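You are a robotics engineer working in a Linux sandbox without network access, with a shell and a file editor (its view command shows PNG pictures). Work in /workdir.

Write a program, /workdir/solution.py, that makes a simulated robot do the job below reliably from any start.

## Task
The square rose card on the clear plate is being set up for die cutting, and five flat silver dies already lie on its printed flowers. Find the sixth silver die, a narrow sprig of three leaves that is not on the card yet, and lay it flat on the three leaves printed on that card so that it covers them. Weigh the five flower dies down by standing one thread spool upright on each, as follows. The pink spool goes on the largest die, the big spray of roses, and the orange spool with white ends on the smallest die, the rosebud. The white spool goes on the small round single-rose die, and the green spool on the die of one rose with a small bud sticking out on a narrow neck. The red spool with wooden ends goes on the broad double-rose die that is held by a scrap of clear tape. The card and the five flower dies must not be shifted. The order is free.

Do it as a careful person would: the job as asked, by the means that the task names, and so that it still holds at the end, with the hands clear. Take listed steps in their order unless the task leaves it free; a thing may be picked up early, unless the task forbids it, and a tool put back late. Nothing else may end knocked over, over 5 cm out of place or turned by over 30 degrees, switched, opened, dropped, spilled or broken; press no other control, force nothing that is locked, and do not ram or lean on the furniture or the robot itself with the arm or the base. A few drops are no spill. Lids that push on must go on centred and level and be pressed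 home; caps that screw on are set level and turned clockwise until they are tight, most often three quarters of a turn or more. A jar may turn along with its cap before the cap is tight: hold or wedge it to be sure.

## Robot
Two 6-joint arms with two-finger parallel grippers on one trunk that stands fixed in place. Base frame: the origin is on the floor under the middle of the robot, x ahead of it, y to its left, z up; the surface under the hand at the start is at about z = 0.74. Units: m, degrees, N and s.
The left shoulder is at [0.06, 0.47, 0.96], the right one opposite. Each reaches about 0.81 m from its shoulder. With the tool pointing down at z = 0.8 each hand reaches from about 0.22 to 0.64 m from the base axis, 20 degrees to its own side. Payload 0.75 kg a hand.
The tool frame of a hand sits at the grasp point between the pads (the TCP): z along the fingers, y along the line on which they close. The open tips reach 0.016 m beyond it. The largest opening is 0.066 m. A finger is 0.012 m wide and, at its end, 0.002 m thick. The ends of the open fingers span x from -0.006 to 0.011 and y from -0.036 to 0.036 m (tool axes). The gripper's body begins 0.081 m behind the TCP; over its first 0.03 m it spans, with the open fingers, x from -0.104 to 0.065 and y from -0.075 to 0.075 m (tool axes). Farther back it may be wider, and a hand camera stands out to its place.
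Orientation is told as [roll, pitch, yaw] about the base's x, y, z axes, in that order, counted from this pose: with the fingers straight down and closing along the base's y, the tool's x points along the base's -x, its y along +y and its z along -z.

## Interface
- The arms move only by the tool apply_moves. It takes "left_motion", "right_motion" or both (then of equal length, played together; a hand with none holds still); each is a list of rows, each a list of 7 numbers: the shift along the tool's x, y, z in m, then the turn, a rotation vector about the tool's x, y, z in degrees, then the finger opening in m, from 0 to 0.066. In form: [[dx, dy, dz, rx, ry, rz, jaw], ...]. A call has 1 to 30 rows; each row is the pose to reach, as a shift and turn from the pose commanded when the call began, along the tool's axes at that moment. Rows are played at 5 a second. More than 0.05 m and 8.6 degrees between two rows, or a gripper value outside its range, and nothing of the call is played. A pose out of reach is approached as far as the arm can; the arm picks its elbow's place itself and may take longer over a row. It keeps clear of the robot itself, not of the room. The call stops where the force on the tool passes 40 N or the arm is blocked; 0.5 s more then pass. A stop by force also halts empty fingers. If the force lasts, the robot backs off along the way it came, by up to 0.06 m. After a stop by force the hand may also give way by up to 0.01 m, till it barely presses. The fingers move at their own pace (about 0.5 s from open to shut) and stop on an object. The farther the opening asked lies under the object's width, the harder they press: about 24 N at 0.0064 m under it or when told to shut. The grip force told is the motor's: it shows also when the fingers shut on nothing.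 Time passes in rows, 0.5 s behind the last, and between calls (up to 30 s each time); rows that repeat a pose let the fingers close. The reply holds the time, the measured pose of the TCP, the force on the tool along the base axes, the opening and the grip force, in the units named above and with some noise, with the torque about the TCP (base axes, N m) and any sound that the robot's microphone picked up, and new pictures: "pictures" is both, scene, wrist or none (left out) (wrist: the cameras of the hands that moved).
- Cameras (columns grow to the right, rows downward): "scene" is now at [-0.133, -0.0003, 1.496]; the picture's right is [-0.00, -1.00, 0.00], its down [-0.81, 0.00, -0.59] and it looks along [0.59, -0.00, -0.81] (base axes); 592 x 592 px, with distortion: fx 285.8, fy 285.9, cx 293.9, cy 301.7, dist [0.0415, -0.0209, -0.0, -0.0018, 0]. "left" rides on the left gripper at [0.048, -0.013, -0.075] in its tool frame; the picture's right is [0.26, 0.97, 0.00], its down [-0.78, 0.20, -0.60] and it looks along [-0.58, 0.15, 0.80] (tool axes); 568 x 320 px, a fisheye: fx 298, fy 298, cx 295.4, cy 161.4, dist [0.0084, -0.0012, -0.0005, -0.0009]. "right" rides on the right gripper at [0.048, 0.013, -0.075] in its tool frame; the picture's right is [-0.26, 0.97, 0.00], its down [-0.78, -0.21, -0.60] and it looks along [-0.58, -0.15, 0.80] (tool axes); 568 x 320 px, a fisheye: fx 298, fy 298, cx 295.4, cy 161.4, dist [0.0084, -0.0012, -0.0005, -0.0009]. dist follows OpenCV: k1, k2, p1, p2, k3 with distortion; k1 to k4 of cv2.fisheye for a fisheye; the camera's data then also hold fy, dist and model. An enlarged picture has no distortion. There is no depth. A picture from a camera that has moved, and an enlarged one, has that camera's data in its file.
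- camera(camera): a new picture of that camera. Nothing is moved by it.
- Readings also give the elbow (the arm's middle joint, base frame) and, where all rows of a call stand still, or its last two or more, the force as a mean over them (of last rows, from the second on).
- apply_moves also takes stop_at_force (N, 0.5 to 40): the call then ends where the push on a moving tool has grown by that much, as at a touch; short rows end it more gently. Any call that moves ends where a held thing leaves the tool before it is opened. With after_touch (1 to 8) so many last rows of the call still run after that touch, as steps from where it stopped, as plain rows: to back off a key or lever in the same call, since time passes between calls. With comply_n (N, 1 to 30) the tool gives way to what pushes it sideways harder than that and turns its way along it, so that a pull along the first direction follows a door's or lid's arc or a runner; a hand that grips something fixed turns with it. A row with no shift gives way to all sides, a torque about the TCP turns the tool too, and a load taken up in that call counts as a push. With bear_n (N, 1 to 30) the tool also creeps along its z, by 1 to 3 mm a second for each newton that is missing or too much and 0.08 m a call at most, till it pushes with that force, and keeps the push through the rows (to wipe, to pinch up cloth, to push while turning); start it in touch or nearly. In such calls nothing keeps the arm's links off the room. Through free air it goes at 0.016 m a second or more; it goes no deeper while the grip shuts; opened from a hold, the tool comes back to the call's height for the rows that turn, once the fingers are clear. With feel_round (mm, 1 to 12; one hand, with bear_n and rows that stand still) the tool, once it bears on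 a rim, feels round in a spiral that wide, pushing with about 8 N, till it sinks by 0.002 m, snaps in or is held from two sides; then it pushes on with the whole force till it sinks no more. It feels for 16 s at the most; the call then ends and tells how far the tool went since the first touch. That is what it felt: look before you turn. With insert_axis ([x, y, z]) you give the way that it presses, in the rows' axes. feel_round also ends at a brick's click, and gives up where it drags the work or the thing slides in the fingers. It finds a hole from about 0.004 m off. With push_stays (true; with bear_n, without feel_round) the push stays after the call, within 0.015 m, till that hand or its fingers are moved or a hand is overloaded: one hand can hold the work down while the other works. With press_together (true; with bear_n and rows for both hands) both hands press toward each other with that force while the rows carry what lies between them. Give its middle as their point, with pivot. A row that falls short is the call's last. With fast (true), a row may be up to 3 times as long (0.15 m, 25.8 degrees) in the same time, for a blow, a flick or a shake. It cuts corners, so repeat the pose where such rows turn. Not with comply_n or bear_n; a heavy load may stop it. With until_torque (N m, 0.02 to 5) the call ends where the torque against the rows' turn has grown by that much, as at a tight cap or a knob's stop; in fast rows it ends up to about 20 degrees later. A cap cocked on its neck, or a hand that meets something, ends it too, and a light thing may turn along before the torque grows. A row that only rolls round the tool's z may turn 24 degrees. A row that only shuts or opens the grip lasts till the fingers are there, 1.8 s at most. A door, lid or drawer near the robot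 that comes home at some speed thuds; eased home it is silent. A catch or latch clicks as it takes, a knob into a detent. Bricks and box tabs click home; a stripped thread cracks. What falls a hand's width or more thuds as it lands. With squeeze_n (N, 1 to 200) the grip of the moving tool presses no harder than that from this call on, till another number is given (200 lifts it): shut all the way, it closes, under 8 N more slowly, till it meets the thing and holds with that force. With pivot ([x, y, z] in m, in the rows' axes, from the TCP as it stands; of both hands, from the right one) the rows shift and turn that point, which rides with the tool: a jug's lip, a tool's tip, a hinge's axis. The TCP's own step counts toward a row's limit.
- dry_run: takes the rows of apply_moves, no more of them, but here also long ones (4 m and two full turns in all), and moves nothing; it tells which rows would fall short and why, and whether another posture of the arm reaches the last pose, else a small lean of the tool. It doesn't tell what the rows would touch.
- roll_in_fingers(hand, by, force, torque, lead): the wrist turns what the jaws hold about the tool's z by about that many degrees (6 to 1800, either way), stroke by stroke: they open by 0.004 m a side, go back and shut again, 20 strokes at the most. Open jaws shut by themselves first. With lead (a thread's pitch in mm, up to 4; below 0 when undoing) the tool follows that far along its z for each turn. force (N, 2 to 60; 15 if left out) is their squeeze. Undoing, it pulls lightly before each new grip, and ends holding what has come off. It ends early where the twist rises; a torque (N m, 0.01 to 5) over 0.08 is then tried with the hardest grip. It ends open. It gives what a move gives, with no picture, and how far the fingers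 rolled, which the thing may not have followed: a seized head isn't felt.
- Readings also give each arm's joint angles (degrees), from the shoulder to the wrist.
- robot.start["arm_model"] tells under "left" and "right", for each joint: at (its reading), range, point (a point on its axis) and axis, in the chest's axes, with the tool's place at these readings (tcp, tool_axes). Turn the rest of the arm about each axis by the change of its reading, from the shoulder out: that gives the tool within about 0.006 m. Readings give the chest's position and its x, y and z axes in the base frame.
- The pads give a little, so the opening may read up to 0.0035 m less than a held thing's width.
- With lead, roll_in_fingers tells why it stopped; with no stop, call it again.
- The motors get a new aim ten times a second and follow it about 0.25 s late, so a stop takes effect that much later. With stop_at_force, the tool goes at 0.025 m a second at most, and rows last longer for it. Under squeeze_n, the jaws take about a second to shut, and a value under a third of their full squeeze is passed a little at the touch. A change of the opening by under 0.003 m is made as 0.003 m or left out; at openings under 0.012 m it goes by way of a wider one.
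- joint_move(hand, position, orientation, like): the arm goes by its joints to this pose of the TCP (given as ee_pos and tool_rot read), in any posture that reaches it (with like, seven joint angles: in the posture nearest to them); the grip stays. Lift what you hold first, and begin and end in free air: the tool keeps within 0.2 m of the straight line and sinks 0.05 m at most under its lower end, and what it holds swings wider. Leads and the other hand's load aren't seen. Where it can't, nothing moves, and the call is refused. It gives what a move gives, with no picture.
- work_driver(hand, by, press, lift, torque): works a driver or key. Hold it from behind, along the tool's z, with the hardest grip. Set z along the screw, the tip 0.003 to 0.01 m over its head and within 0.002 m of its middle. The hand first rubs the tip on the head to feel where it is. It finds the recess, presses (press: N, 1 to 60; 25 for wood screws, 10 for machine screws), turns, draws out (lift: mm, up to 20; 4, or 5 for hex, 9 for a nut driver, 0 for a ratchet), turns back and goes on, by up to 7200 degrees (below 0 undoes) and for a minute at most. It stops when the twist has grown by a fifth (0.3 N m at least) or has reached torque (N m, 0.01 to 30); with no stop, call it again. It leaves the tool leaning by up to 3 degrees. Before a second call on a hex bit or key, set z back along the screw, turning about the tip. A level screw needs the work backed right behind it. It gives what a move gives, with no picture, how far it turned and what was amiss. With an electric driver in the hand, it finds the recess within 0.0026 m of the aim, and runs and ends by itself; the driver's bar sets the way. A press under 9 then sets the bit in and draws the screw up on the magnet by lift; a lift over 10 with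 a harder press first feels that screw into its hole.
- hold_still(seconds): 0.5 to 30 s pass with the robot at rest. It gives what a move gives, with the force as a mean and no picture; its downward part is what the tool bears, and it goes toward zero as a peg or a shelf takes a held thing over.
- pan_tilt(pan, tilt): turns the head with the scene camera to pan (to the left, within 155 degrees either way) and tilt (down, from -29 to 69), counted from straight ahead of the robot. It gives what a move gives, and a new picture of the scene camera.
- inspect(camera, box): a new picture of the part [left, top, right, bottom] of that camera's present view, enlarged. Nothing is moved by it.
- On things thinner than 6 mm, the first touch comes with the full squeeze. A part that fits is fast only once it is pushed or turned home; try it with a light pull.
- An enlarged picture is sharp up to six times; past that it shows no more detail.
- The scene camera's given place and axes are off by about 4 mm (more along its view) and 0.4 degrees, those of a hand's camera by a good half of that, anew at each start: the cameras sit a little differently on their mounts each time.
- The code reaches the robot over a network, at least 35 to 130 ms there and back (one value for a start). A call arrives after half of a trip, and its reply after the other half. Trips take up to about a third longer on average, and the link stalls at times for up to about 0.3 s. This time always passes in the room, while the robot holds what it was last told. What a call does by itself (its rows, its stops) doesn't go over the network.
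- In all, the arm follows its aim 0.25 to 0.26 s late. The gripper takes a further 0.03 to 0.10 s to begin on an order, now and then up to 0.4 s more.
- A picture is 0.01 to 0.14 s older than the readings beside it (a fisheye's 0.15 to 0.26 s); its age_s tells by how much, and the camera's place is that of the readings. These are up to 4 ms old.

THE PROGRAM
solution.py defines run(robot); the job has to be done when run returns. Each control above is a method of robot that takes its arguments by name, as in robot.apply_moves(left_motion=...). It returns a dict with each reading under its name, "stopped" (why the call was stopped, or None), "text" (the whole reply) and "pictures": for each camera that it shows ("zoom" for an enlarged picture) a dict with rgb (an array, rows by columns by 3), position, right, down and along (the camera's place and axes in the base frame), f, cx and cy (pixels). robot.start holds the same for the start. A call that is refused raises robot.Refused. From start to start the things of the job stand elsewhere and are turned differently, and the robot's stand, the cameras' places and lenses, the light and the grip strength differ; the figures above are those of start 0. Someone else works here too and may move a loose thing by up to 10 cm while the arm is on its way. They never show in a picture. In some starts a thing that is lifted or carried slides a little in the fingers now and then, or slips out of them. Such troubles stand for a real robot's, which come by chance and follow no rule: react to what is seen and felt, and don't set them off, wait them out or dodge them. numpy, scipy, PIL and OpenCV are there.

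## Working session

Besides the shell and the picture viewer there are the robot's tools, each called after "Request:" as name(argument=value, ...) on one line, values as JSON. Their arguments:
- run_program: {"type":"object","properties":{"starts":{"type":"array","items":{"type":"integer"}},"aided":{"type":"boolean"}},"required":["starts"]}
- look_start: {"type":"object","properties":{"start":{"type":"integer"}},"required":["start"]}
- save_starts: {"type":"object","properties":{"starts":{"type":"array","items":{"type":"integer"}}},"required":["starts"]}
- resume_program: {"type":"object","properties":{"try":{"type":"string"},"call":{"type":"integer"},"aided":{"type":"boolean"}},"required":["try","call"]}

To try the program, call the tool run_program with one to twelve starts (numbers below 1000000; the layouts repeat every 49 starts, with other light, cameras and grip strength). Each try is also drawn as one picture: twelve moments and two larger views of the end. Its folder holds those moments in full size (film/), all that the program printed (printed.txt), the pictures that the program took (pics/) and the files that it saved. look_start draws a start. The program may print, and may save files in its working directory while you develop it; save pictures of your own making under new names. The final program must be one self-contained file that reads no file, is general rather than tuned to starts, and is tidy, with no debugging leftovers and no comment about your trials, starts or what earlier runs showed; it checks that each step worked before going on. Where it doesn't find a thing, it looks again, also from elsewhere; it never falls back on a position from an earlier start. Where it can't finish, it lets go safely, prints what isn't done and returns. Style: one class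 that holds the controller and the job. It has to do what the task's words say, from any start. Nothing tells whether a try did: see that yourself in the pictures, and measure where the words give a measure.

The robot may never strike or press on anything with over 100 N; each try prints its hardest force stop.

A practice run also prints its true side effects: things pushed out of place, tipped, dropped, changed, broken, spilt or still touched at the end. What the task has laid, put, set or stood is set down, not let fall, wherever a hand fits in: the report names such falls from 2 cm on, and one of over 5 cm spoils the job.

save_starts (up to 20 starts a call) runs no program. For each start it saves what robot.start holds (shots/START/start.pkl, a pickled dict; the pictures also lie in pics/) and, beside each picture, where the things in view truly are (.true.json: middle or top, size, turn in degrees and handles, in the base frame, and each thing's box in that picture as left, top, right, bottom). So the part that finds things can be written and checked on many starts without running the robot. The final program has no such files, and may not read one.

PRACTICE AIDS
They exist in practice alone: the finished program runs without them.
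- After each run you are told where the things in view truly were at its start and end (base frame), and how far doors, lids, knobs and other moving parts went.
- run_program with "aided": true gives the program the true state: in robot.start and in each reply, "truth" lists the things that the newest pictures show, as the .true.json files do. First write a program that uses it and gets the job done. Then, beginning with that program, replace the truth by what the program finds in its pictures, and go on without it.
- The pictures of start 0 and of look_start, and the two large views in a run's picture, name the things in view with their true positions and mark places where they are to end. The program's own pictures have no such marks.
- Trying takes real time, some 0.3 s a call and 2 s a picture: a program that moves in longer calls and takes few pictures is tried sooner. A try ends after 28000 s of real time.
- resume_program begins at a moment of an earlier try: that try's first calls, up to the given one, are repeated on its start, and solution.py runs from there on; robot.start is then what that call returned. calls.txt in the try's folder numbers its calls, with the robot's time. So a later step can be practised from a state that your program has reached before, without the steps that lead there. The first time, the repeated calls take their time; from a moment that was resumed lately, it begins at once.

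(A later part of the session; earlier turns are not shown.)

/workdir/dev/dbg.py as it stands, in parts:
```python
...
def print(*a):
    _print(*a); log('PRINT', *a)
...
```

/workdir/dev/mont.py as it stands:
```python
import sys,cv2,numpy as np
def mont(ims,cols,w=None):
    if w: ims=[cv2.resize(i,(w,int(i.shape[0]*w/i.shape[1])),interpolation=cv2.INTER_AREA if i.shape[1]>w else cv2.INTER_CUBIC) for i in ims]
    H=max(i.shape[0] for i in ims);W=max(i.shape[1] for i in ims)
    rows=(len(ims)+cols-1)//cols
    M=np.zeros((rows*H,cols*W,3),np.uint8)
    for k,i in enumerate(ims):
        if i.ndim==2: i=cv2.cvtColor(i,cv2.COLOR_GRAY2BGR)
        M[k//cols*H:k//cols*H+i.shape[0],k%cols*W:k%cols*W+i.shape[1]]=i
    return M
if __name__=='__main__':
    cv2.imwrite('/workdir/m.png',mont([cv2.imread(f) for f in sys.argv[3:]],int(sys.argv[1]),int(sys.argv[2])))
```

```bash
cd /workdir && cat src/20_shapes.py | cut -c1-200 && cat src/30_vision.py src/40_room.py
```

```text
# Outlines in mm: of the flower dies and the print about the card's middle, of the leaf die about its own.
FLOWER_DIES = {
    "rose spray": outline("""
        18.9,12.9 17.7,4.3 13.7,2.3 13.3,0.5 19.3,-0.5 20.7,-2.9 16.1,-7.5 10.5,-8.9 10.5,-10.5
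        19.3,-12.1 27.3,-12.5 28.7,-15.1 27.7,-19.1 29.9,-22.7 32.7,-24.1 32.3,-26.5 28.3,-27.3
        23.3,-25.5 19.9,-25.9 15.3,-19.1 10.3,-14.1 4.3,-12.5 -1.7,-7.9 -2.9,-8.5 -3.1,-12.1
        -4.9,-12.7 -7.7,-9.1 -11.3,-8.1 -9.1,-12.1 -7.9,-22.1 -8.9,-27.1 -13.5,-32.9 -17.1,-29.7
        -21.1,-27.7 -23.7,-21.1 -24.3,-12.5 -26.3,-12.9 -27.5,-15.5 -33.7,-17.7 -38.7,-19.9
        -40.1,-16.1 -39.7,-8.1 -36.3,-2.1 -30.1,2.3 -42.7,13.9 -50.7,15.1 -54.3,13.9 -54.7,17.9
        -57.7,21.9 -59.1,32.9 -62.3,30.7 -70.9,29.5 -70.3,39.9 -72.1,48.9 -70.1,56.9 -62.1,61.9
        -67.7,71.3 -66.3,72.3 -58.3,63.9 -56.3,59.9 -55.5,53.9 -48.7,55.1 -42.7,53.9 -36.7,50.9
        -35.7,60.9 -32.3,65.5 -25.7,67.1 -21.1,65.5 -19.9,54.3 -13.9,54.3 -13.7,60.7 -10.7,61.5
        -9.7,54.5 -3.1,51.9 -0.1,48.9 0.1,45.5 -2.1,43.5 -0.1,33.1 6.3,32.3 17.3,19.9"""),
    "double rose": outline("""
        71.7,33.9 69.9,25.9 65.7,22.9 62.7,15.9 56.3,14.3 46.9,16.3 42.9,15.3 37.7,18.7 34.9,29.1
        33.9,20.9 31.7,19.7 30.3,21.3 29.9,26.3 24.9,25.5 16.9,32.5 15.9,36.3 11.7,40.5 6.9,39.9
        4.7,42.3 4.3,56.9 8.3,62.3 14.9,64.3 17.3,68.3 25.7,69.5 28.3,71.3 31.3,69.9 34.9,71.5
        40.3,68.9 48.3,68.3 52.3,66.3 54.7,61.9 54.9,52.3 60.3,51.5 65.3,47.5 67.7,41.3 70.3,38.9"""),
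    "single rose": outline("""
        71.1,-15.3 67.9,-22.5 61.3,-26.7 57.3,-27.1 51.3,-32.5 47.7,-31.3 45.5,-34.3 43.3,-32.5
        43.7,-29.5 40.7,-23.1 38.1,-22.5 34.1,-16.1 32.7,-9.1 36.5,-5.7 38.3,0.9 51.3,7.5 57.3,6.7
        62.3,2.9 68.9,-8.1 67.9,-12.1"""),
    "rose and bud": outline("""
        -12.7,-53.1 -13.7,-58.1 -16.3,-62.1 -16.9,-67.1 -21.7,-70.1 -29.7,-70.7 -34.3,-73.3
        -39.7,-73.1 -42.3,-71.3 -44.3,-73.5 -47.1,-70.7 -50.7,-70.7 -57.1,-66.1 -61.7,-65.1
        -65.3,-57.7 -64.3,-50.1 -60.3,-44.1 -59.7,-39.7 -53.5,-38.9 -53.5,-37.1 -68.7,-36.9
        -73.1,-32.5 -73.7,-21.7 -70.7,-20.1 -69.1,-15.7 -62.3,-13.1 -59.7,-8.9 -51.7,-9.5
        -45.1,-14.1 -43.9,-23.7 -38.3,-24.3 -37.5,-26.5 -39.7,-28.1 -46.3,-28.7 -46.7,-31.3
        -27.1,-29.5 -23.1,-37.1 -19.1,-47.7 -15.1,-48.9"""),
    "rosebud": outline("""
        18.7,-42.1 16.7,-44.5 16.1,-48.1 13.3,-48.9 13.3,-53.1 10.3,-56.7 3.9,-59.1 3.7,-63.1
        1.3,-64.1 -0.1,-59.1 -6.7,-50.1 -8.5,-43.1 -8.1,-38.1 -2.7,-32.7 5.3,-32.1 12.3,-33.3
        17.3,-37.7"""),
}
PRINTED_LEAVES = [
    outline("""
        70.1,-38.3 67.7,-43.1 65.7,-48.5 61.3,-52.5 55.9,-53.7 49.9,-52.5 51.3,-48.1 53.7,-42.1
        58.5,-37.5 64.3,-36.5"""),
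    outline("""
        47.5,-54.7 41.9,-57.7 36.3,-59.9 31.9,-59.9 26.9,-57.1 23.1,-52.3 28.7,-49.1 34.9,-46.7
        39.5,-47.3 43.9,-50.3"""),
    outline("""
        27.3,-58.7 25.3,-64.1 22.5,-69.5 17.9,-73.1 12.9,-74.1 6.9,-72.9 8.3,-68.1 11.3,-62.1
        16.3,-57.7 21.9,-56.7"""),
]
LEAF_DIE = outline("""
    -26.5,-5.0 -24.1,-5.2 -15.9,-2.8 -10.2,2.8 -8.0,-1.3 -0.9,-4.7 7.0,-4.3 10.9,-2.9 18.6,-6.7
    26.8,-6.5 33.5,-3.8 36.4,0.8 28.5,5.4 26.4,5.9 19.4,5.2 13.9,0.9 11.0,0.8 13.8,4.2 12.9,7.1
    9.4,7.1 6.5,2.4 3.4,7.7 2.2,9.1 -5.8,11.5 -12.8,10.6 -12.5,7.4 -13.4,5.8 -18.8,7.9 -24.9,7.7
    -26.7,7.3 -32.6,3.3 -36.7,-0.8""")


# ---------------------------------------------------------------- pictures and outline models
# A model maps the thing's pose in the camera to edge points, their tangents and their kinds.

EDGE, TO_PINK, TO_LIGHT, COLOUR = range(4)
PINKNESS = np.float32([0.5, -1, 0.5])


def camera_pose(picture):
    return frame(picture["position"], np.array([picture["right"], picture["down"], picture["along"]]).T)


def pixels(picture, points):
    """Where points given in the camera's frame show in the picture."""
    x, y, z = np.moveaxis(points, -1, 0)
    k = picture.get("dist")
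    if picture.get("model") == "fisheye":
        radius = np.maximum(np.hypot(x, y), 1e-9)
        angle = np.arctan2(radius, z)
        scale = angle * np.polyval([*k[::-1], 1], angle ** 2) / radius
        x, y = x * scale, y * scale
    else:
        x, y = x / np.maximum(z, 1e-3), y / np.maximum(z, 1e-3)
        if k is not None:
            r2 = x * x + y * y
            scale = 1 + r2 * (k[0] + r2 * (k[1] + r2 * k[4]))
            x, y = (x * scale + 2 * k[2] * x * y + k[3] * (r2 + 2 * x * x),
                    y * scale + 2 * k[3] * x * y + k[2] * (r2 + 2 * y * y))
    return np.stack([picture["cx"] + picture["f"] * x, picture["cy"] + picture.get("fy", picture["f"]) * y], -1)


def sample(image, where):
    return cv2.remap(image, np.ascontiguousarray(where, np.float32), None, cv2.INTER_LINEAR)


def make_view(picture, camera):
    """A picture with its camera's pose and the channels in which edges are sought."""
    rgb = cv2.GaussianBlur(picture["rgb"].astype(np.float32), (0, 0), 0.8)
    log = np.log(rgb + 0.08 * np.percentile(rgb.max(2), 85) + 1)
    return SimpleNamespace(picture=picture, camera=camera, rgb=rgb, log=log, light=log.mean(2),
                           pink=log @ PINKNESS,
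                           free=np.ones(rgb.shape[:2], np.uint8), fields={})


def hide(view, points, margin=3):
    """Leave out of the view whatever the hull of these world points covers."""
    local = apply(inv(view.camera), points)
    if local[:, 2].min() > 0.005:
        hull = cv2.convexHull(np.int32(np.clip(pixels(view.picture, local), -9999, 9999)))
        cv2.fillConvexPoly(view.free, hull, 0)
        cv2.polylines(view.free, [hull], True, 0, 2 * margin + 1)
        view.fields.clear()


def gradients(image):
    return (np.atleast_3d(cv2.Sobel(image, cv2.CV_32F, *d, scale=1 / 8)) for d in ((1, 0), (0, 1)))


def edge_lines(image, floor):
    """Each pixel's edge direction with its angle doubled, fading below the contrast `floor`."""
    gx, gy = gradients(image)
    return np.dstack([(gx * gx - gy * gy).mean(2), 2 * (gx * gy).mean(2)]) / (
        (gx * gx + gy * gy).mean(2, keepdims=True) + floor ** 2)


def doubled(normals):
    return np.stack([normals[..., 0] ** 2 - normals[..., 1] ** 2, 2 * normals[..., 0] * normals[..., 1]], -1)


def edge_field(view, kind, blur):
    """Edge directions (doubled where the side does not matter), spread over `blur` pixels."""
    if (kind, blur) not in view.fields:
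        if blur:
            field = cv2.GaussianBlur(edge_field(view, kind, 0), (0, 0), blur) * np.hypot(blur, 1.2) / 1.2
        elif kind in (EDGE, COLOUR):
            field = edge_lines(view.light if kind == EDGE else view.log, 0.02) * view.free[..., None]
        else:
            field = np.dstack([*gradients(cv2.GaussianBlur(view.pink, (0, 0), 0.8) if kind == TO_PINK else view.light)])
            size = norm(field, axis=2, keepdims=True)
            field = field * view.free[..., None] * size / (size ** 2 + 0.04 ** 2)
        view.fields[kind, blur] = field.astype(np.float32)
    return view.fields[kind, blur]


def project_edges(view, pose, points, tangents):
    """Pixels, unit normals and pixels per metre of edge points of a thing at `pose` in the camera."""
    local = apply(pose, points)
    where = pixels(view.picture, local)
    along = (pixels(view.picture, local + 1e-4 * tangents @ pose[:3, :3].T) - where) / 1e-4
    scale = np.maximum(norm(along, axis=-1), 1e-6)
    return where, np.stack([along[..., 1], -along[..., 0]], -1) / scale[..., None], scale


def pixel_jacobian(view, pose, points, where):
    return np.stack([(pixels(view.picture, apply(pose @ twist(step), points)) - where) / 1e-4
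                     for step in 1e-4 * np.eye(6)], -1)


def edge_score(view, where, normals, kinds, blur):
    """Mean agreement with the picture's edges of each row of placed edge points."""
    total = 0
    for kind in set(kinds):
        chosen = kinds == kind
        wanted = doubled(normals[chosen]) if kind in (EDGE, COLOUR) else normals[chosen]
        total = total + (sample(edge_field(view, kind, blur), where[:, chosen]) * wanted).sum((1, 2))
    return total / len(kinds)


def is_free(view, where, border=4):
    height, width = view.free.shape
    inside = np.all((where > border) & (where < [width - 1 - border, height - 1 - border]), -1)
    column, row = np.clip(np.round(where), 0, [width - 1, height - 1]).astype(int).T
    return inside & (view.free[row, column] > 0)


def search(view, pose, model, cov, count=300, tries=900):
    """The twist within `cov` that best lays the model on the edges, by sampling from coarse to fine."""
    random = np.random.default_rng(0)
    points, tangents, kinds = model(pose)
    where, _, scale = project_edges(view, pose, points, tangents)
    weight = np.minimum(scale, 2 * np.median(scale)) * np.where(is_free(view, where, -10), 1, 0.02)
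    chosen = np.searchsorted(np.cumsum(weight) / weight.sum(), (np.arange(count) + 0.5) / count)
    points, tangents, kinds = points[chosen], tangents[chosen], kinds[chosen]
    mean, scatter, precision = np.zeros(6), cov, inv(cov)
    for blur in (8, 6, 4, 3, 2, 1.3):
        anchor = mean
        where, normals, _ = project_edges(view, pose @ twist(anchor), points, tangents)
        slope = pixel_jacobian(view, pose @ twist(anchor), points, where).reshape(-1, 6)
        for _ in range(2):
            guesses = random.standard_normal((tries, 6)) @ np.linalg.cholesky(scatter).T + mean
            guesses[0] = mean
            placed = where + ((guesses - anchor) @ slope.T).reshape(tries, -1, 2)
            score = 400 * edge_score(view, placed, normals, kinds, blur) - (guesses @ precision * guesses).sum(1)
            best = guesses[np.argsort(-score)[:tries // 25]]
            mean, scatter = best[:tries // 80].mean(0), 1.6 * np.cov(best.T) + 0.06 * scatter
    return mean


def nearest_edges(view, where, normals, kinds, reach):
    """Offset along each normal to the strongest edge within reach, and that edge's strength."""
    steps = np.arange(-reach - 3, reach + 3.01, 0.5)
    line = where[:, None] + steps[None, :, None] * normals[:, None]
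    side = np.c_[-normals[:, 1], normals[:, 0]][:, None]
    colour = sum(sample(view.log, line + k * side) for k in (-1, 0, 1)) / 3
    light, rise = colour.mean(2), (colour[:, 8:-4] - colour[:, 4:-8]) / 2
    groove = np.maximum(light[:, 9:-3] + light[:, 3:-9] - 2 * light[:, 6:-6], 0) * 0.58
    strength = np.choose(kinds[:, None], [np.hypot(rise.mean(2), groove), rise @ PINKNESS, rise.mean(2),
                                          norm(rise, axis=2) / np.sqrt(3)])
    peak = np.clip(strength.argmax(1), 1, strength.shape[1] - 2)
    before, at, after = (strength[np.arange(len(peak)), peak + k] for k in (-1, 0, 1))
    offset = steps[6:-6][peak] + 0.25 * np.clip((before - after) / np.minimum(before + after - 2 * at, -1e-9), -1, 1)
    return offset, np.where((at >= before) & (at >= after) & (at > 0.008), at, 0)


def fit(view, guess, model, cov, seek=True):
    """Fit a model whose world pose is about `guess`, within the covariance `cov` of its own twist.

    Gives the pose, the twist to it, the picture's information on that twist, and the share and
    number of visible edge points that lie on an edge.
    """
    start, precision = inv(view.camera) @ guess, inv(cov)
    shift = search(view, start, model, cov) if seek else np.zeros(6)
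    for reach in (4, 3, 2, 2):
        pose = start @ twist(shift)
        points, tangents, kinds = model(pose)
        where, normals, scale = project_edges(view, pose, points, tangents)
        seen = is_free(view, where)
        if seen.sum() < 10:
            return SimpleNamespace(pose=guess, twist=np.zeros(6), info=np.zeros((6, 6)), share=0.0, count=0)
        points, kinds, where, normals, scale = (a[seen] for a in (points, kinds, where, normals, scale))
        offset, strength = nearest_edges(view, where, normals, kinds, reach)
        slope = np.einsum("ni,nij->nj", normals, pixel_jacobian(view, pose, points, where))
        trust = strength ** 2 / (strength ** 2 + 0.02 ** 2) * np.minimum(1, scale / np.median(scale))
        trust *= min(1, 60 / max(trust.sum(), 1)) / 0.5 ** 2
        step = np.zeros(6)
        for _ in range(6):
            miss = offset - slope @ step
            weight = trust / (1 + (miss / (0.35 * reach)) ** 2) ** 2
            info = slope.T @ (slope * weight[:, None])
            step = np.linalg.solve(info + precision, slope.T @ (weight * offset) - precision @ shift)
        shift = twist_of(twist(shift) @ twist(step))
    good = (strength > 0) & (np.abs(miss) < 1)
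    return SimpleNamespace(pose=guess @ twist(shift), twist=shift, info=info, share=good.mean(), count=good.sum())


def match(view, centre, reach, model, yaws=(0,), step=0.001, count=1):
    """The best places for a model's flat outline on the level plane through `centre`, as (score, pose)."""
    points, tangents, _ = model(frame([0, 0, 1], FINGERS_DOWN))
    radius = int(norm(points[:, :2], axis=1).max() / step) + 2
    ticks = np.arange(-(reach // step) - radius, reach // step + radius + 1) * step
    grid = np.dstack([*np.meshgrid(ticks, ticks), np.zeros((len(ticks),) * 2)]) + centre
    local = apply(inv(view.camera), grid)
    where = pixels(view.picture, local)
    usable = cv2.erode(np.uint8(sample(view.free, where) * (local[..., 2] > 0.02)), np.ones((5, 5)))
    lines = edge_lines(cv2.GaussianBlur(sample(view.log, where), (0, 0), 0.7), 0.025) * usable[..., None]
    lines = cv2.GaussianBlur(np.float32(lines), (0, 0), 0.9)
    scores = []
    for yaw in yaws:
        axes = turn([0, 0, yaw])
        column, row = np.round(points @ axes.T / step + radius).astype(int).T[:2]
        kernel = np.zeros((2 * radius + 1, 2 * radius + 1, 2), np.float32)
        np.add.at(kernel, (row, column), -doubled(tangents @ axes.T) / len(points))
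        scores.append(cv2.matchTemplate(lines, kernel, cv2.TM_CCORR))
    best, found = np.max(scores, 0), []
    for _ in range(count):
        row, column = np.unravel_index(best.argmax(), best.shape)
        yaw = yaws[np.argmax([score[row, column] for score in scores])]
        found.append((best[row, column], flat(grid[row + radius, column + radius], yaw)))
        cv2.circle(best, (int(column), int(row)), radius, -1, -1)
    return found


def plate_model(parts, spacing):
    """Flat shapes given as (polygon, kind, thickness). An edge that faces the camera shows its wall."""
    rows = []
    for polygon, kind, thickness in parts:
        for a, b in zip(polygon, np.roll(polygon, -1, 0)):
            count = max(1, round(norm(b - a) / spacing))
            rows += [[*(a + (b - a) * (k + 0.5) / count), thickness, *((a - b) / norm(b - a)), 0, kind]
                     for k in range(count)]
    points, tangents, kinds = np.split(np.array(rows), [3, 6], 1)

    def model(pose):
        facing = np.cross(tangents, inv(pose)[:3, 3] - points)[:, 2] > 0
        return points * np.where(facing[:, None], [1, 1, 0.5], 1), tangents, kinds.ravel().astype(int)
    return model


def circle(radius, count=48):
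    angle = (np.arange(count) + 0.5) * 2 * np.pi / count
    return radius * np.c_[np.cos(angle), np.sin(angle)]


def spool_model(pose):
    """The rims and flanks of a spool, whose origin is the middle of its foot, that the camera can see."""
    eye = inv(pose)[:3, 3]
    ring, side, parts = circle(1), eye[:2] / norm(eye[:2]), []
    for index, (radius, height) in enumerate(SPOOL_RIMS):
        near = (ring, ring[::2], ring[ring @ eye[:2] > radius])[min(index, 2)]
        parts.append(np.c_[radius * near, np.full(len(near), height), near[:, 1], -near[:, 0], 0 * near[:, 0]])
    toward = min(THREAD_RADIUS / norm(eye[:2]), 1)
    for sign in (-1, 1):
        flank = THREAD_RADIUS * (toward * side + sign * np.sqrt(1 - toward ** 2) * side[::-1] * [-1, 1])
        parts.append([[*flank, height, 0, 0, 1] for height in np.linspace(0.009, 0.035, 16)])
    points, tangents = np.hsplit(np.vstack(parts), 2)
    shown = spool_shows(eye, points)
    return points[shown], tangents[shown], np.full(shown.sum(), COLOUR)


def spool_shows(eye, points):
    """Whether points on a spool are clear of its top flange as seen from `eye`."""
    under = SPOOL_RIMS[2][1]
    crossing = points + (eye - points) * ((under - points[:, 2]) / (eye[2] - points[:, 2]))[:, None]
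    return (points[:, 2] >= under) | (norm(crossing[:, :2], axis=1) > SPOOL_RADIUS + 0.0005)


def spool_tints(view, pose):
    """Log ratios red/green and blue/green of a spool's thread (nan if hidden) and red/blue of its top."""
    eye, ring = (inv(pose) @ view.camera)[:3, 3], circle(1)
    facing = THREAD_RADIUS * ring[ring @ eye[:2] > 0.6 * norm(eye[:2])]
    thread = np.array([[*point, height] for point in facing for height in np.linspace(0.011, 0.033, 8)])
    colours = []
    for points in (thread[spool_shows(eye, thread)], np.c_[0.009 * ring, np.full(len(ring), SPOOL_HEIGHT)]):
        where = pixels(view.picture, apply(inv(view.camera) @ pose, points))
        where = where[is_free(view, where)]
        colours.append(np.log(np.median(sample(view.rgb, where[None])[0], 0) + 8) if len(where) > 11 else np.full(3, np.nan))
    (red, green, blue), top = colours
    return np.array([red - green, blue - green, top[0] - top[2]])


def finger_corners(opening, side):
    return (FINGER + [0, opening / 2, 0]) * [1, side, 1]


def finger_model(opening):
    points, tangents = [], []
    for side in (-1, 1):
        corners = finger_corners(opening, side)
        for a, b, count, end in zip(corners, corners[1:], (14, 8, 20), (0.06, 0.15, 0.06)):
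            points.append(np.linspace(a + end * (b - a), b - end * (b - a), count))
            tangents.append(np.tile(side * (a - b) / norm(b - a), (count, 1)))
    points, tangents = np.vstack(points), np.vstack(tangents)
    return lambda pose: (points, tangents, np.full(len(points), TO_LIGHT))


CARD_BORDER = CARD_HALF * np.array([[1, 1], [-1, 1], [-1, -1], [1, -1]])
CARD_PARTS = [(CARD_BORDER, TO_PINK, 0)] + [(die, EDGE, DIE_THICK) for die in FLOWER_DIES.values()]
CARD_MODEL = plate_model(CARD_PARTS + [(leaf, EDGE, 0) for leaf in PRINTED_LEAVES], 0.0015)
LEAF_MODEL = plate_model([(LEAF_DIE, EDGE, DIE_THICK)], 0.0007)
LID_MODEL = plate_model([(circle(LID_RADIUS, 120), COLOUR, 0)], 0.002)
SPOOL_TOP_MODEL = plate_model([(circle(radius), COLOUR, 0) for radius, _ in SPOOL_RIMS[:2]], 0.002)


# ---------------------------------------------------------------- room for the hand

def hand_points(opening):
    """Points on the fingers, the gripper's body and the camera, in the tool frame."""
    points = [[x, y, -0.081] for x in np.linspace(-0.104, 0.065, 6) for y in np.linspace(-0.075, 0.075, 7)]
    points += [[0.06, y, -0.068] for y in (-0.03, -0.01, 0.01, 0.03)]
    for back in (0, 0.012, 0.024, 0.04, 0.058, 0.078):
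        for x in np.linspace(-0.001 - 0.36 * back, 0.009 + 0.17 * back, 3):
            for y in (0, min(0.002 + 0.53 * back, 0.042)):
                points += [[x, side * (opening / 2 + y), 0.017 - back] for side in (-1, 1)]
    return np.array(points)


def spool_points(pose):
    return apply(pose, [[*point, height] for point in circle(SPOOL_RADIUS, 12) for height in (0, SPOOL_HEIGHT)])


def leaf_points(pose):
    return apply(pose, np.c_[LEAF_DIE, np.zeros(len(LEAF_DIE))])


def clearance(poses, points, obstacles):
    """How near the tool's points come to the robot's platform and to posts given as (x, y, radius, top)."""
    placed = np.vstack([apply(pose, points) for pose in poses])
    least = np.maximum(placed[:, 0] - PLATFORM_X, placed[:, 2] - PLATFORM_Z).min()
    for x, y, radius, top in obstacles:
        least = min(least, np.maximum(np.hypot(placed[:, 0] - x, placed[:, 1] - y) - radius, placed[:, 2] - top).min())
    return least


def between(start, goal, spacing):
    step = gap(goal, start)
    count = int(max(norm(step[:3]), 0.1 * norm(step[3:])) / spacing) + 1
    return [nudged(start, step * (k + 1) / count) for k in range(count)]


def backed(pose, distance):
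    return pose @ frame([0, 0, -distance])


def overhead(pose):
    """The pose drawn back along the fingers till it is above everything on the table."""
    return backed(pose, max(CLEAR_Z - pose[2, 3], 0) / max(-pose[2, 2], 0.6))


def spool_hold(lean):
    """An upright spool's pose in the frame of a tool that leans so. Its x is the tool's heading."""
    return inv(hand_pose(SPOOL_MIDDLE, 0, lean, SPOOL_HOLD))


def leaf_miss(pose, goal):
    """How far the leaf die's outline lies from its goal at the worst, seen from above."""
    return norm(leaf_points(pose)[:, :2] - leaf_points(goal)[:, :2], axis=1).max()
```

```bash
cd /workdir && cat dev/dbg.py && cat dev/x2.py && cat dev/sum.py && cat dev/show.py && ls runs dev
```

```text
import pickle, time, functools
np.set_printoptions(precision=1, suppress=True, linewidth=170)
_fit, _run = fit, run
SHOTS, LOG, JOB = [], [], []
def log(*a):
    LOG.append(' '.join(str(x) for x in a))
def fit(view, guess, model, cov, seek=True):
    r = _fit(view, guess, model, cov, seek)
    name = {id(CARD_MODEL): 'card', id(LEAF_MODEL): 'leaf', id(LID_MODEL): 'lid', id(spool_model): 'spool'}.get(id(model), 'other')
    O = inv(view.camera) @ r.pose
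    SHOTS.append(dict(name=name, pic=view.picture, camera=view.camera.copy(), guess=guess, cov=cov, pose=r.pose, free=view.free, uv=pixels(view.picture, apply(O, model(O)[0])), share=r.share, scene=view.camera[2, 3] > 1.3))
    if not (name == 'spool' and view.camera[2, 3] > 1.3):
        log('   #%d %s %.2f n%d d' % (len(SHOTS) - 1, name, r.share, r.count), r.twist[:3] * 1000, np.degrees(r.twist[3:]), 'at', r.pose[:3, 3] * 1000, 'yaw %.1f tilt %.1f' % (np.degrees(yaw_of(r.pose)), np.degrees(np.arccos(min(r.pose[2, 2], 1)))))
    return r
def true_of(reply, name):
    return [t for t in reply.get('truth', []) if t['name'].startswith(name)]
TRUTH = {}
def truth_news(reply):
    for t in reply.get('truth') or []:
        if 'centre' in t and any(k in t['name'] for k in ('die', 'spool', 'card', 'bead jar lid')):
            v = (*t['centre'], t.get('yaw'), t.get('tilt')); old = TRUTH.setdefault(t['name'], [])
            if v not in old:
                if len(old) >= (5 if 'spool' in t['name'] else 1): log('      TRUE', t['name'], v)
                old.append(v)
class Spy:
    def __init__(s, r): s.r = r; s.start = r.start; s.n = 0; s.Refused = r.Refused
    def __getattr__(s, k):
        def call(**kw):
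            s.n += 1; r = getattr(s.r, k)(**kw); truth_news(r)
            if r.get('stopped'): log('   STOPPED', s.n, r['stopped'])
            for line in str(r.get('text', '')).splitlines():
                if 'sound' in line or 'heard' in line: log('   SOUND', s.n, line)
            return r
        return call
def traced(name):
    f = getattr(DieSetter, name)
    @functools.wraps(f)
    def g(self, *a, **k):
        r = f(self, *a, **k); tag = '%s c%d t%.0f' % (name, self.robot.n, self.readings['t'])
        if name in ('move', 'settle'):
            G = a[-1] if name == 'move' else a[1]; T = self.tool(a[0]); log(' ', tag, a[0][0], 'to', G[:3, 3] * 1000, 'miss', gap(G, T)[:3] * 1000, 'h%.0f l%.0f' % (np.degrees(heading_of(G)), np.degrees(np.arccos(-G[2, 2]))))
        elif name == 'grip': log(' ', tag, a, self.opening(a[0]))
        elif name == 'survey': log(tag, ' '.join('%s(%.0f,%.0f)' % (k[0], *v[:2] * 1000) for k, v in self.spools.items()))
        elif name == 'route': log(tag, a[0], r.hand, 'cost %.1f' % r.cost, np.degrees([np.arccos(-r.held[2, 2]), r.heading]), r.goal * 1000)
        elif name == 'see_held': log(' ', tag, r[:3, 3] * 1000, r[:3, 2] * 57.3, self.readings[a[0] + '_opening'])
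        elif name == 'see_overhang': log(' ', tag, r[1] * 1000)
        return r
    setattr(DieSetter, name, g)
for _n in ('move', 'settle', 'grip', 'survey', 'route', 'see_held', 'see_overhang'): traced(_n)
_print = print
def print(*a):
    _print(*a); log('PRINT', *a)
def dump():
    pickle.dump(SHOTS, open('shots.pkl', 'wb')); open('log.txt', 'w').write('\n'.join(LOG) + '\n')
def run(robot):
    try: _run(Spy(robot))
    finally: dump()

def _run(robot):
    J = DieSetter(robot)
    for hand in HANDS: J.park(hand)
    J.find_card(); J.survey(); J.lay_leaf()
    goal = J.card @ LEAF_ON_CARD; V = []
    for h, l, d in ((25, 22, 0.05), (25, 10, 0.07), (25, 30, 0.04), (60, 15, 0.06), (90, 5, 0.06), (-10, 15, 0.06), (-40, 5, 0.06), (110, 0, 0.07), (25, 20, 0.1)):
        G = backed(hand_pose(goal[:3, 3], rad(h), rad(l)), d)
        if J.strain('right', G) >= IMPOSSIBLE: log('skip', h, l); continue
        J.move('right', G, rest=3)
        v = J.card_view('right', leaf_points(goal)); ok = J.fix_on_card('right', v); J.fix_on_card('right', v)
        z = J.hand_view('right', goal[:3, 3], 200)
        r = fit(z, goal, LEAF_MODEL, spread(0.004, [0.004, 0.004, 0.05]))
        V.append(dict(pic=z.picture, camera=z.camera, free=z.free, ok=ok, whole=v.picture, wfree=v.free))
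    pickle.dump((J.card, V), open('views.pkl', 'wb'))
import sys,re,glob
for d in sys.argv[1:]:
    L=open(d+'/log.txt').read().splitlines()
    print('==',d,'calls',len(open(d+'/calls.txt').read().splitlines()))
    for l in L:
        if any(k in l for k in ('PRINT','STOPPED','SOUND')) or ('TRUE' in l and 'die' in l and 'leaf' not in l) or ('TRUE' in l and ('card' in l or 'lid' in l)): print('  ',l.strip()[:170])
import sys,pickle,cv2,numpy as np
sys.path.insert(0,'/workdir/dev')
from mont import mont
def draw(s):
    im=s['pic']['rgb'][...,::-1].copy(); im=(255*(im/255.)**0.8).astype(np.uint8)
    im[s['free']==0,0]=90
    for u in s['uv'][::1 if s['name']!='card' else 2]:
        if np.abs(u).max()<3000: cv2.circle(im,tuple(np.int32(u*16)),8,(0,255,0),-1,cv2.LINE_AA,4)
    return im
if __name__=='__main__':
    S=pickle.load(open(sys.argv[1]+'/shots.pkl','rb')); ims=[]
    for i in sys.argv[4:]:
        im=draw(S[int(i)]); cv2.putText(im,i,(4,20),0,0.7,(0,255,255),2); ims.append(im)
    cv2.imwrite('/workdir/m.png',mont(ims,int(sys.argv[2]),int(sys.argv[3])))
dev:
all.py
cardmap.py
cardmap2.py
cardmap3.py
cards.npy
dbg.py
e1.py
e2.py
e3.py
e4.py
e5.py
e6.py
e7.py
finger.pkl
leaf.npy
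leaf0.npy
leaf2.npy
leafviews.pkl
lib.py
mont.py
obs.pkl
ov.py
polys.pkl
show.py
sum.py
t1.py
t10.py
t11.py
t12.py
t13.py
t14.py
t15.py
t16.py
t17.py
t18.py
t19.py
t2.py
t3.py
t4.py
t5.py
t6.py
t7.py
t8.py
t9.py
vis.py
x1.py
x2.py

runs:
002_start1
005_start0
006_start0
007_start0
007_start1
007_start15
007_start2
007_start3
007_start8
008_start0
008_start2
008_start4
008_start5
009_start0
010_start0
011_start0
011_start5
012_start0
013_start5
014_start0
015_start0
016_start0
017_start1
018_start2
019_start15
019_start3
019_start4
019_start5
020_start6
020_start7
020_start8
020_start9
021_start6
022_start6
```

```bash
cd /workdir && ls runs/020_start6 runs/020_start6/film runs/022_start6 && cat runs/020_start6/log.txt | head -70 && python3 -c "
import json
for t in json.load(open('shots/6/pics/000_scene.true.json')) if __import__('os').path.exists('shots/6/pics/000_scene.true.json') else []: print(t)
"; ls shots/6 shots/6/*
```

```text
runs/020_start6:
calls.txt
film
film.png
log.txt
pics
printed.txt
shots.pkl
solution.py

runs/020_start6/film:
00_0s.png
01_16s.png
02_39s.png
03_59s.png
04_78s.png
05_93s.png
06_127s.png
07_150s.png
08_177s.png
09_211s.png
10_264s.png
11_294s.png

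runs/022_start6:
calls.txt
film
film.png
printed.txt
solution.py
  move c1 t1 r to [ 318.3 -155.9 1044.1] miss [-0.1 -0.2  0.1] h-0 l1
  move c3 t4 r to [ 320.  -366.5 1000. ] miss [-0.3 -0.7 -4.2] h31 l0
  move c4 t6 l to [ 325.4  140.2 1038.8] miss [0. 0. 0.] h-0 l1
  move c6 t9 l to [ 320.   366.7 1000. ] miss [-0.1  0.9 -0.7] h-31 l0
   #0 card 0.82 n1078 d [-3.3 -0.9  2.2] [-0.3 -0.4  1. ] at [486.7  -0.8 747.9] yaw -2.0 tilt 0.5
   #1 card 0.34 n439 d [-2.3 11.8 12.9] [ 0.5 -0.7  1.8] at [478.1  -1.7 758.6] yaw 88.8 tilt 0.9
   #2 card 0.29 n373 d [3.2 0.7 2.2] [-0.1  0.4  1.3] at [486.7  -0.6 747.9] yaw 178.3 tilt 0.4
   #3 card 0.33 n429 d [  2.3 -11.7  12.8] [-0.5  0.8  1.8] at [478.2  -1.7 758.5] yaw -91.2 tilt 0.9
survey c10 t9 w(399,229) r(314,111) o(306,-62) p(321,173) g(332,-136)
  move c12 t16 r to [452.2 -38.7 886.7] miss [ 0.4  0.6 -0.1] h48 l20
  grip c13 t17 ('right', 0.03) 0.03
   #9 other 1.00 n84 d [-1.2  2.5  2.5] [ 0.  -0.1 -0.1] at [451.2 -36.5 884.5] yaw -132.1 tilt 159.9
  grip c15 t19 ('right', 0.066) 0.066
   #10 other 1.00 n84 d [-1.5  2.4  3.1] [ 0.  -0.1 -0.2] at [451.  -36.9 882.4] yaw -132.0 tilt 160.0
   #11 card 0.85 n855 d [3.9 7.6 2.5] [ 1.3 -1.1 -3.4] at [490.8   6.7 748.2] yaw -5.4 tilt 1.7
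  move c18 t23 r to [431.3 -23.9 849.6] miss [ 0.9 -0.2 -0.5] h23 l30
   #12 card 0.84 n774 d [-2.6  3.7  1.1] [0.6 0.  0.2] at [484.2   3.  746.8] yaw -1.8 tilt 0.6
  move c20 t26 r to [ 500.3 -264.7  908.9] miss [-0.5 -0.8  0.9] h30 l10
   #13 leaf 0.92 n240 d [ 2.4 -1.5  0.1] [-0.   0.1 -1.4] at [ 523.7 -252.9  836.1] yaw 28.6 tilt 0.1
   #14 lid 0.61 n73 d [-0.1  0.2  0.3] [-0.  0. -0.] at [ 522.6 -251.8  836.3] yaw -0.0 tilt 0.0
  see_overhang c21 t26 [-0.4  1.5  0.3]
  move c22 t28 r to [ 566.4 -229.1  872. ] miss [-0.4  0.4  0.5] h29 l8
  grip c23 t30 ('right', 0.002) 0.0029
   #15 leaf 0.81 n81 d [ 1.   1.6 -0.9] [0.1 0.1 0.5] at [ 523.8 -251.1  835.1] yaw 29.1 tilt 0.1
  move c25 t32 r to [ 566.3 -226.8  851.1] miss [2.6 0.9 3. ] h29 l8
   #16 leaf 0.70 n90 d [-0.2  0.  -0. ] [0.1 0.1 0. ] at [ 523.6 -251.1  835.1] yaw 29.2 tilt 0.1
  settle c29 t36 r to [ 566.1 -226.9  851.1] miss [-0.7  0.5  0.6] h29 l8
      TRUE leaf trio die (0.513, -0.255, 0.837, -90.0, 0)
  move c30 t39 r to [ 552.6 -234.4  851.1] miss [-0.5  0.3  1.1] h29 l8
  move c31 t42 r to [ 566.1 -226.9  881.1] miss [ 0.1 -0.1 -0.1] h29 l8
  move c32 t44 r to [ 493.3 -268.   908. ] miss [ 0.3  0.1 -1.4] h29 l10
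   #17 leaf 0.93 n244 d [ 1.  -1.3  1. ] [ 0.   0.1 -0.8] at [ 515.5 -257.1  836.1] yaw 28.3 tilt 0.1
   #18 lid 0.63 n76 d [0.1 0.4 0. ] [-0.1  0.  -0. ] at [ 522.6 -251.7  836.1] yaw -0.0 tilt 0.1
  see_overhang c33 t44 [8.8 1.4 0. ]
  move c34 t46 r to [ 493.9 -267.6  873.2] miss [ 0.2  0.9 -0.3] h41 l22
   #19 leaf 0.83 n217 d [ 0.4  1.2 -0.4] [-0.1  0.2  0.1] at [ 515.3 -255.9  835.7] yaw 28.4 tilt 0.2
  move c36 t48 r to [ 493.7 -266.5  857.8] miss [ 0.6 -0.5  1.2] h41 l22
   #20 leaf 0.73 n191 d [ 0.5  0.5 -0.7] [-0.1  0.3  0.1] at [ 515.5 -255.3  835. ] yaw 28.5 tilt 0.3
  settle c37 t48 r to [ 493.9 -265.8  856.1] miss [ 0.8  0.1 -0.5] h42 l22
  move c38 t51 r to [ 493.9 -265.8  852.1] miss [ 0.3 -0.2  0.9] h42 l22
  settle c38 t51 r to [ 493.9 -265.8  852.1] miss [ 0.3 -0.2  0.9] h42 l22
      TRUE leaf trio die (0.513, -0.253, 0.838, -84.0, 2)
      TRUE bead jar lid (0.52, -0.249, 0.829, -91.0, 0)
  grip c39 t52 ('right', 0) 0.012
      TRUE leaf trio die (0.507, -0.254, 0.848, -83.0, 2)
  move c40 t54 r to [ 490.4 -267.7  864.1] miss [0.8 0.5 1.7] h42 l22
   #21 leaf 0.82 n159 d [0.5 1.5 1.4] [-1.   0.   6.3] at [ 510.  -255.   846.8] yaw 36.0 tilt 1.3
   #22 leaf 0.81 n157 d [0.4 1.5 1.4] [-1.4  0.1  6.3] at [ 509.9 -255.   846.9] yaw 36.1 tilt 1.7
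  see_held c41 t54 [-16.5  -3.9  23.3] [-21.6   1.  -53.1] 0.012
      TRUE leaf trio die (0.537, -0.187, 0.741, 99.0, 0)
   STOPPED 42 stopped in row 7 (right hand): the held thing left the tool; the commanded pose is now the measured one
PRINT the right arm was stopped: stopped in row 7 (right hand): the held thing left the tool; the commanded pose is now the measured one
  grip c43 t58 ('right', 0) 0.0
  move c44 t60 r to [ 487.1 -166.1  890. ] miss [ -2.   -1.9 -10.3] h37 l22
  move c46 t64 r to [ 320.  -366.5 1000. ] miss [-0.4 -1.8 -0.5] h31 l0
survey c48 t64 w(400,229) r(314,111) o(306,-62) p(321,173) g(332,-136)
  move c51 t71 l to [452.2  37.2 886.7] miss [-2.4  1.1  1.5] h-48 l20
  grip c52 t72 ('left', 0.03) 0.03
   #28 other 0.90 n76 d [-0.3  0.9  0.1] [-0.2 -0.1  0.3] at [458.2  35.1 891.4] yaw 132.1 tilt 160.1
  grip c54 t74 ('left', 0.066) 0.066
   #29 other 0.89 n75 d [-0.8  1.2  1.3] [-0.2  0.   0.3] at [460.   34.3 892.5] yaw 132.2 tilt 160.1
   #30 card 0.67 n550 d [ 1.4 10.5 -2. ] [ 2.9  0.  -0.2] at [488.4   9.7 743.7] yaw -2.2 tilt 2.9
  move c57 t78 l to [431.4  22.5 849.6] miss [-1.9  0.   3.5] h-23 l30
   #31 card 0.76 n692 d [ 1.5 -2.5 -2.5] [-0.1 -0.4 -0.4] at [488.1  -3.3 743.2] yaw -2.4 tilt 0.5
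PRINT the left arm cannot reach [ 0.5 -0.1  0.7]
  move c59 t82 l to [ 320.   366.7 1000. ] miss [-1.7  4.2 -0.5] h-31 l0
survey c61 t82 w(399,229) r(314,111) o(306,-62) p(321,173) g(332,-136)
PRINT the left arm cannot reach [ 0.5 -0.1  0.7]
survey c65 t82 w(399,229) r(314,111) o(306,-62) p(321,173) g(332,-136)
PRINT the left arm cannot reach [ 0.5 -0.1  0.7]
time_s
things
shots/6/start.pkl

shots/6:
pics
start.pkl

shots/6/pics:
000_left.json
000_left.png
000_left.true.json
000_right.json
000_right.png
000_right.true.json
000_scene.json
000_scene.png
000_scene.true.json
```

View /workdir/start0/pics/000_scene.png

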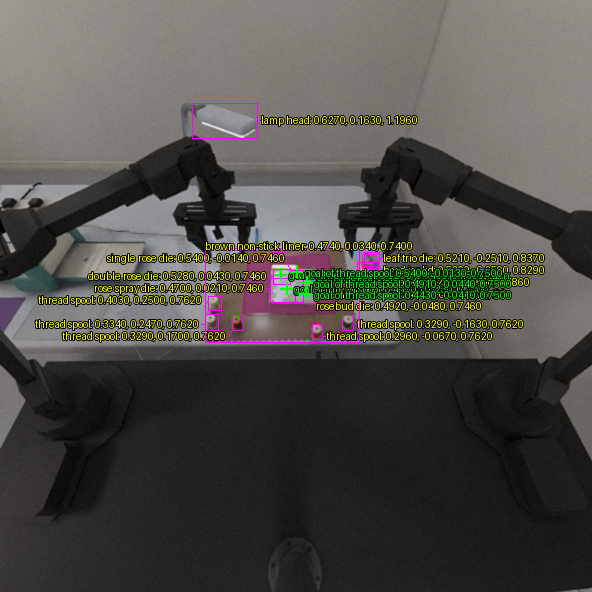

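```bash
cd /workdir && python3 -c "
import json
d=json.load(open('shots/6/pics/000_scene.true.json'))
for t in d['things']: print({k:v for k,v in t.items() if k!='box'})
"; cat runs/022_start6/printed.txt | head -30; cat runs/021_start6/printed.txt | head; ls runs/020_start6/pics | head -50
```

```text
{'name': 'leaf trio die', 'centre': [0.521, -0.251, 0.837], 'size': [0.036, 0.064, 0.001], 'yaw': -90.0, 'tilt': 0, 'foot_top_z': [0.836, 0.837]}
{'name': 'leaves printed on the pink topper', 'top': [0.525, -0.056, 0.746], 'size': [0.04, 0.067], 'yaw': -92.0}
{'name': 'thread spool', 'centre': [0.322, 0.175, 0.762], 'size': [0.028, 0.028, 0.043], 'yaw': -95.0, 'tilt': 0, 'foot_top_z': [0.74, 0.783]}
{'name': 'rose spray die', 'centre': [0.47, 0.021, 0.746], 'size': [0.106, 0.106, 0.001], 'yaw': -92.0, 'tilt': 0, 'foot_top_z': [0.746, 0.747]}
{'name': 'thread spool', 'centre': [0.333, -0.134, 0.762], 'size': [0.028, 0.028, 0.043], 'yaw': 92.0, 'tilt': 0, 'foot_top_z': [0.74, 0.783]}
{'name': 'rose and bud die', 'centre': [0.444, -0.038, 0.746], 'size': [0.065, 0.061, 0.001], 'yaw': -92.0, 'tilt': 0, 'foot_top_z': [0.746, 0.747]}
{'name': 'thread spool', 'centre': [0.315, 0.113, 0.762], 'size': [0.028, 0.028, 0.043], 'yaw': -155.0, 'tilt': 0, 'foot_top_z': [0.74, 0.783]}
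{'name': 'double rose die', 'centre': [0.528, 0.043, 0.746], 'size': [0.058, 0.068, 0.001], 'yaw': -92.0, 'tilt': 0, 'foot_top_z': [0.746, 0.747]}
{'name': 'thread spool', 'centre': [0.401, 0.232, 0.762], 'size': [0.028, 0.028, 0.043], 'yaw': -82.0, 'tilt': 0, 'foot_top_z': [0.74, 0.783]}
{'name': 'single rose die', 'centre': [0.54, -0.014, 0.746], 'size': [0.042, 0.04, 0.001], 'yaw': -92.0, 'tilt': 0, 'foot_top_z': [0.746, 0.747]}
{'name': 'thread spool', 'centre': [0.306, -0.06, 0.762], 'size': [0.028, 0.028, 0.043], 'yaw': -43.0, 'tilt': 0, 'foot_top_z': [0.74, 0.783]}
{'name': 'rosebud die', 'centre': [0.492, -0.048, 0.746], 'size': [0.032, 0.028, 0.001], 'yaw': -92.0, 'tilt': 0, 'foot_top_z': [0.746, 0.747]}
{'name': 'bead jar lid', 'centre': [0.52, -0.25, 0.829], 'size': [0.051, 0.051, 0.015], 'yaw': -90.0, 'tilt': 0, 'foot_top_z': [0.821, 0.836]}
{'name': 'lamp head', 'centre': [0.627, 0.163, 1.196], 'handles': [[0.593, 0.114, 1.198]], 'moves': 'turns', 'axis': [-0.82, 0.58, 0.0], 'pivot': [0.673, 0.228, 1.197], 'now': -0.0, 'shut_open': [0.0, 60.0]}
{'name': 'bead jar', 'centre': [0.52, -0.25, 0.786], 'size': [0.06, 0.06, 0.093], 'yaw': -90.0, 'tilt': 0, 'foot_top_z': [0.74, 0.833]}
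{'name': 'brown non-stick liner', 'centre': [0.474, 0.034, 0.74], 'size': [0.46, 0.394, 0.0], 'yaw': -90.0, 'tilt': 0, 'foot_top_z': [0.74, 0.74]}
55.5 0.0114 30.8 [([0.507, -0.254, 0.849], -83.0, 2)]
56.5 [0.483, -0.2597, 0.8647] 0.0114 31.6 [([0.504, -0.249, 0.849], -83.0, 2)] None
57.5 [0.4836, -0.2499, 0.8689] 0.0114 31.5 [([0.505, -0.24, 0.854], -83.0, 2)] None
58.5 [0.4839, -0.2416, 0.8736] 0.0114 31.6 [([0.506, -0.232, 0.859], -83.0, 2)] None
60.1 [0.4839, -0.2342, 0.8762] 0.0 25.9 [([0.48, -0.199, 0.741], -42.0, 1)] stopped in row 2 (right hand): the held thing left the tool; the commanded pose is now the measured one
t: 60.1
left_ee_pos: [0.32, 0.3669, 1.0035]
left_tool_rot: [0.0, -0.8, -30.3]
left_wrist_force: [3.1, -0.6, 2.7]
left_moment: [0.17, 0.35, 0.01]
left_opening: 0.066
left_grasp_force: 0.0
left_joint angles: [21.6, -14.3, 0.0, 116.3, 0.1, 77.2, -8.7]
left_elbow: [0.045, 0.4762, 1.265]
right_ee_pos: [0.4839, -0.2342, 0.8762]
right_tool_rot: [-0.6, -24.4, 38.9]
right_wrist_force: [-2.4, -1.7, -0.5]
right_moment: [0.09, -0.3, -0.09]
right_opening: 0.0
right_grasp_force: 25.9
right_joint angles: [27.4, 19.0, 0.0, 104.6, 7.6, 32.7, -16.9]
right_elbow: [0.1969, -0.3991, 1.2239]
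right joints allow a turn about the tool's z of: [190.0, -160.0]
chest position: [-0.0002, 0.0001, 0.9599]
chest axes: [[1.0, 0.0, 0.0], [0.0, 1.0, 0.0], [0.0, 0.0, 1.0]]
head pan, tilt: [5.7, 49.1]
heard: thud
stopped in row 2 (right hand): the held thing left the tool; the commanded pose is now the measured one
['stopped', 'text', 't', 'left_ee_pos', 'left_tool_rot', 'left_wrist_force', 'left_moment', 'left_opening', 'left_grasp_force', 'left_joint angles', 'left_elbow', 'right_ee_pos', 'right_tool_rot', 'right_wrist_force', 'right_moment', 'right_opening', 'right_grasp_force', 'right_joint angles', 'right_elbow', "right joints allow a turn about the tool's z of", 'chest position', 'chest axes', 'head pan, tilt', 'truth', 'pictures', 'arm_model']
still 56.9 0.012 11.1 [([0.507, -0.254, 0.849], -83.0, 2)]
still 59.5 0.012 11.5 [([0.507, -0.254, 0.849], -83.0, 2)]
still 62.1 0.012 10.7 [([0.507, -0.254, 0.849], -83.0, 2)]
still 64.7 0.012 10.9 [([0.507, -0.255, 0.85], -83.0, 2)]
65.7 [0.4846, -0.2461, 0.8725] 0.012 10.9 [([0.506, -0.236, 0.857], -83.0, 2)] None
67.4 [0.4846, -0.2261, 0.8783] 0.0 25.3 [([0.544, -0.196, 0.741], -48.0, 179)] stopped in row 2 (right hand): the held thing left the tool; the commanded pose is now the measured one
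000_left.json
000_left.png
000_right.json
000_right.png
000_scene.json
000_scene.png
008_zoom.json
008_zoom.png
009_zoom.json
009_zoom.png
010_zoom.json
010_zoom.png
011_zoom.json
011_zoom.png
013_zoom.json
013_zoom.png
017_right.json
017_right.png
019_right.json
019_right.png
020_right.json
020_right.png
023_right.json
023_right.png
025_zoom.json
025_zoom.png
029_zoom.json
029_zoom.png
031_zoom.json
031_zoom.png
040_zoom.json
040_zoom.png
043_zoom.json
043_zoom.png
045_zoom.json
045_zoom.png
050_zoom.json
050_zoom.png
058_zoom.json
058_zoom.png
059_zoom.json
059_zoom.png
060_zoom.json
060_zoom.png
061_zoom.json
061_zoom.png
065_left.json
065_left.png
067_left.json
067_left.png
```

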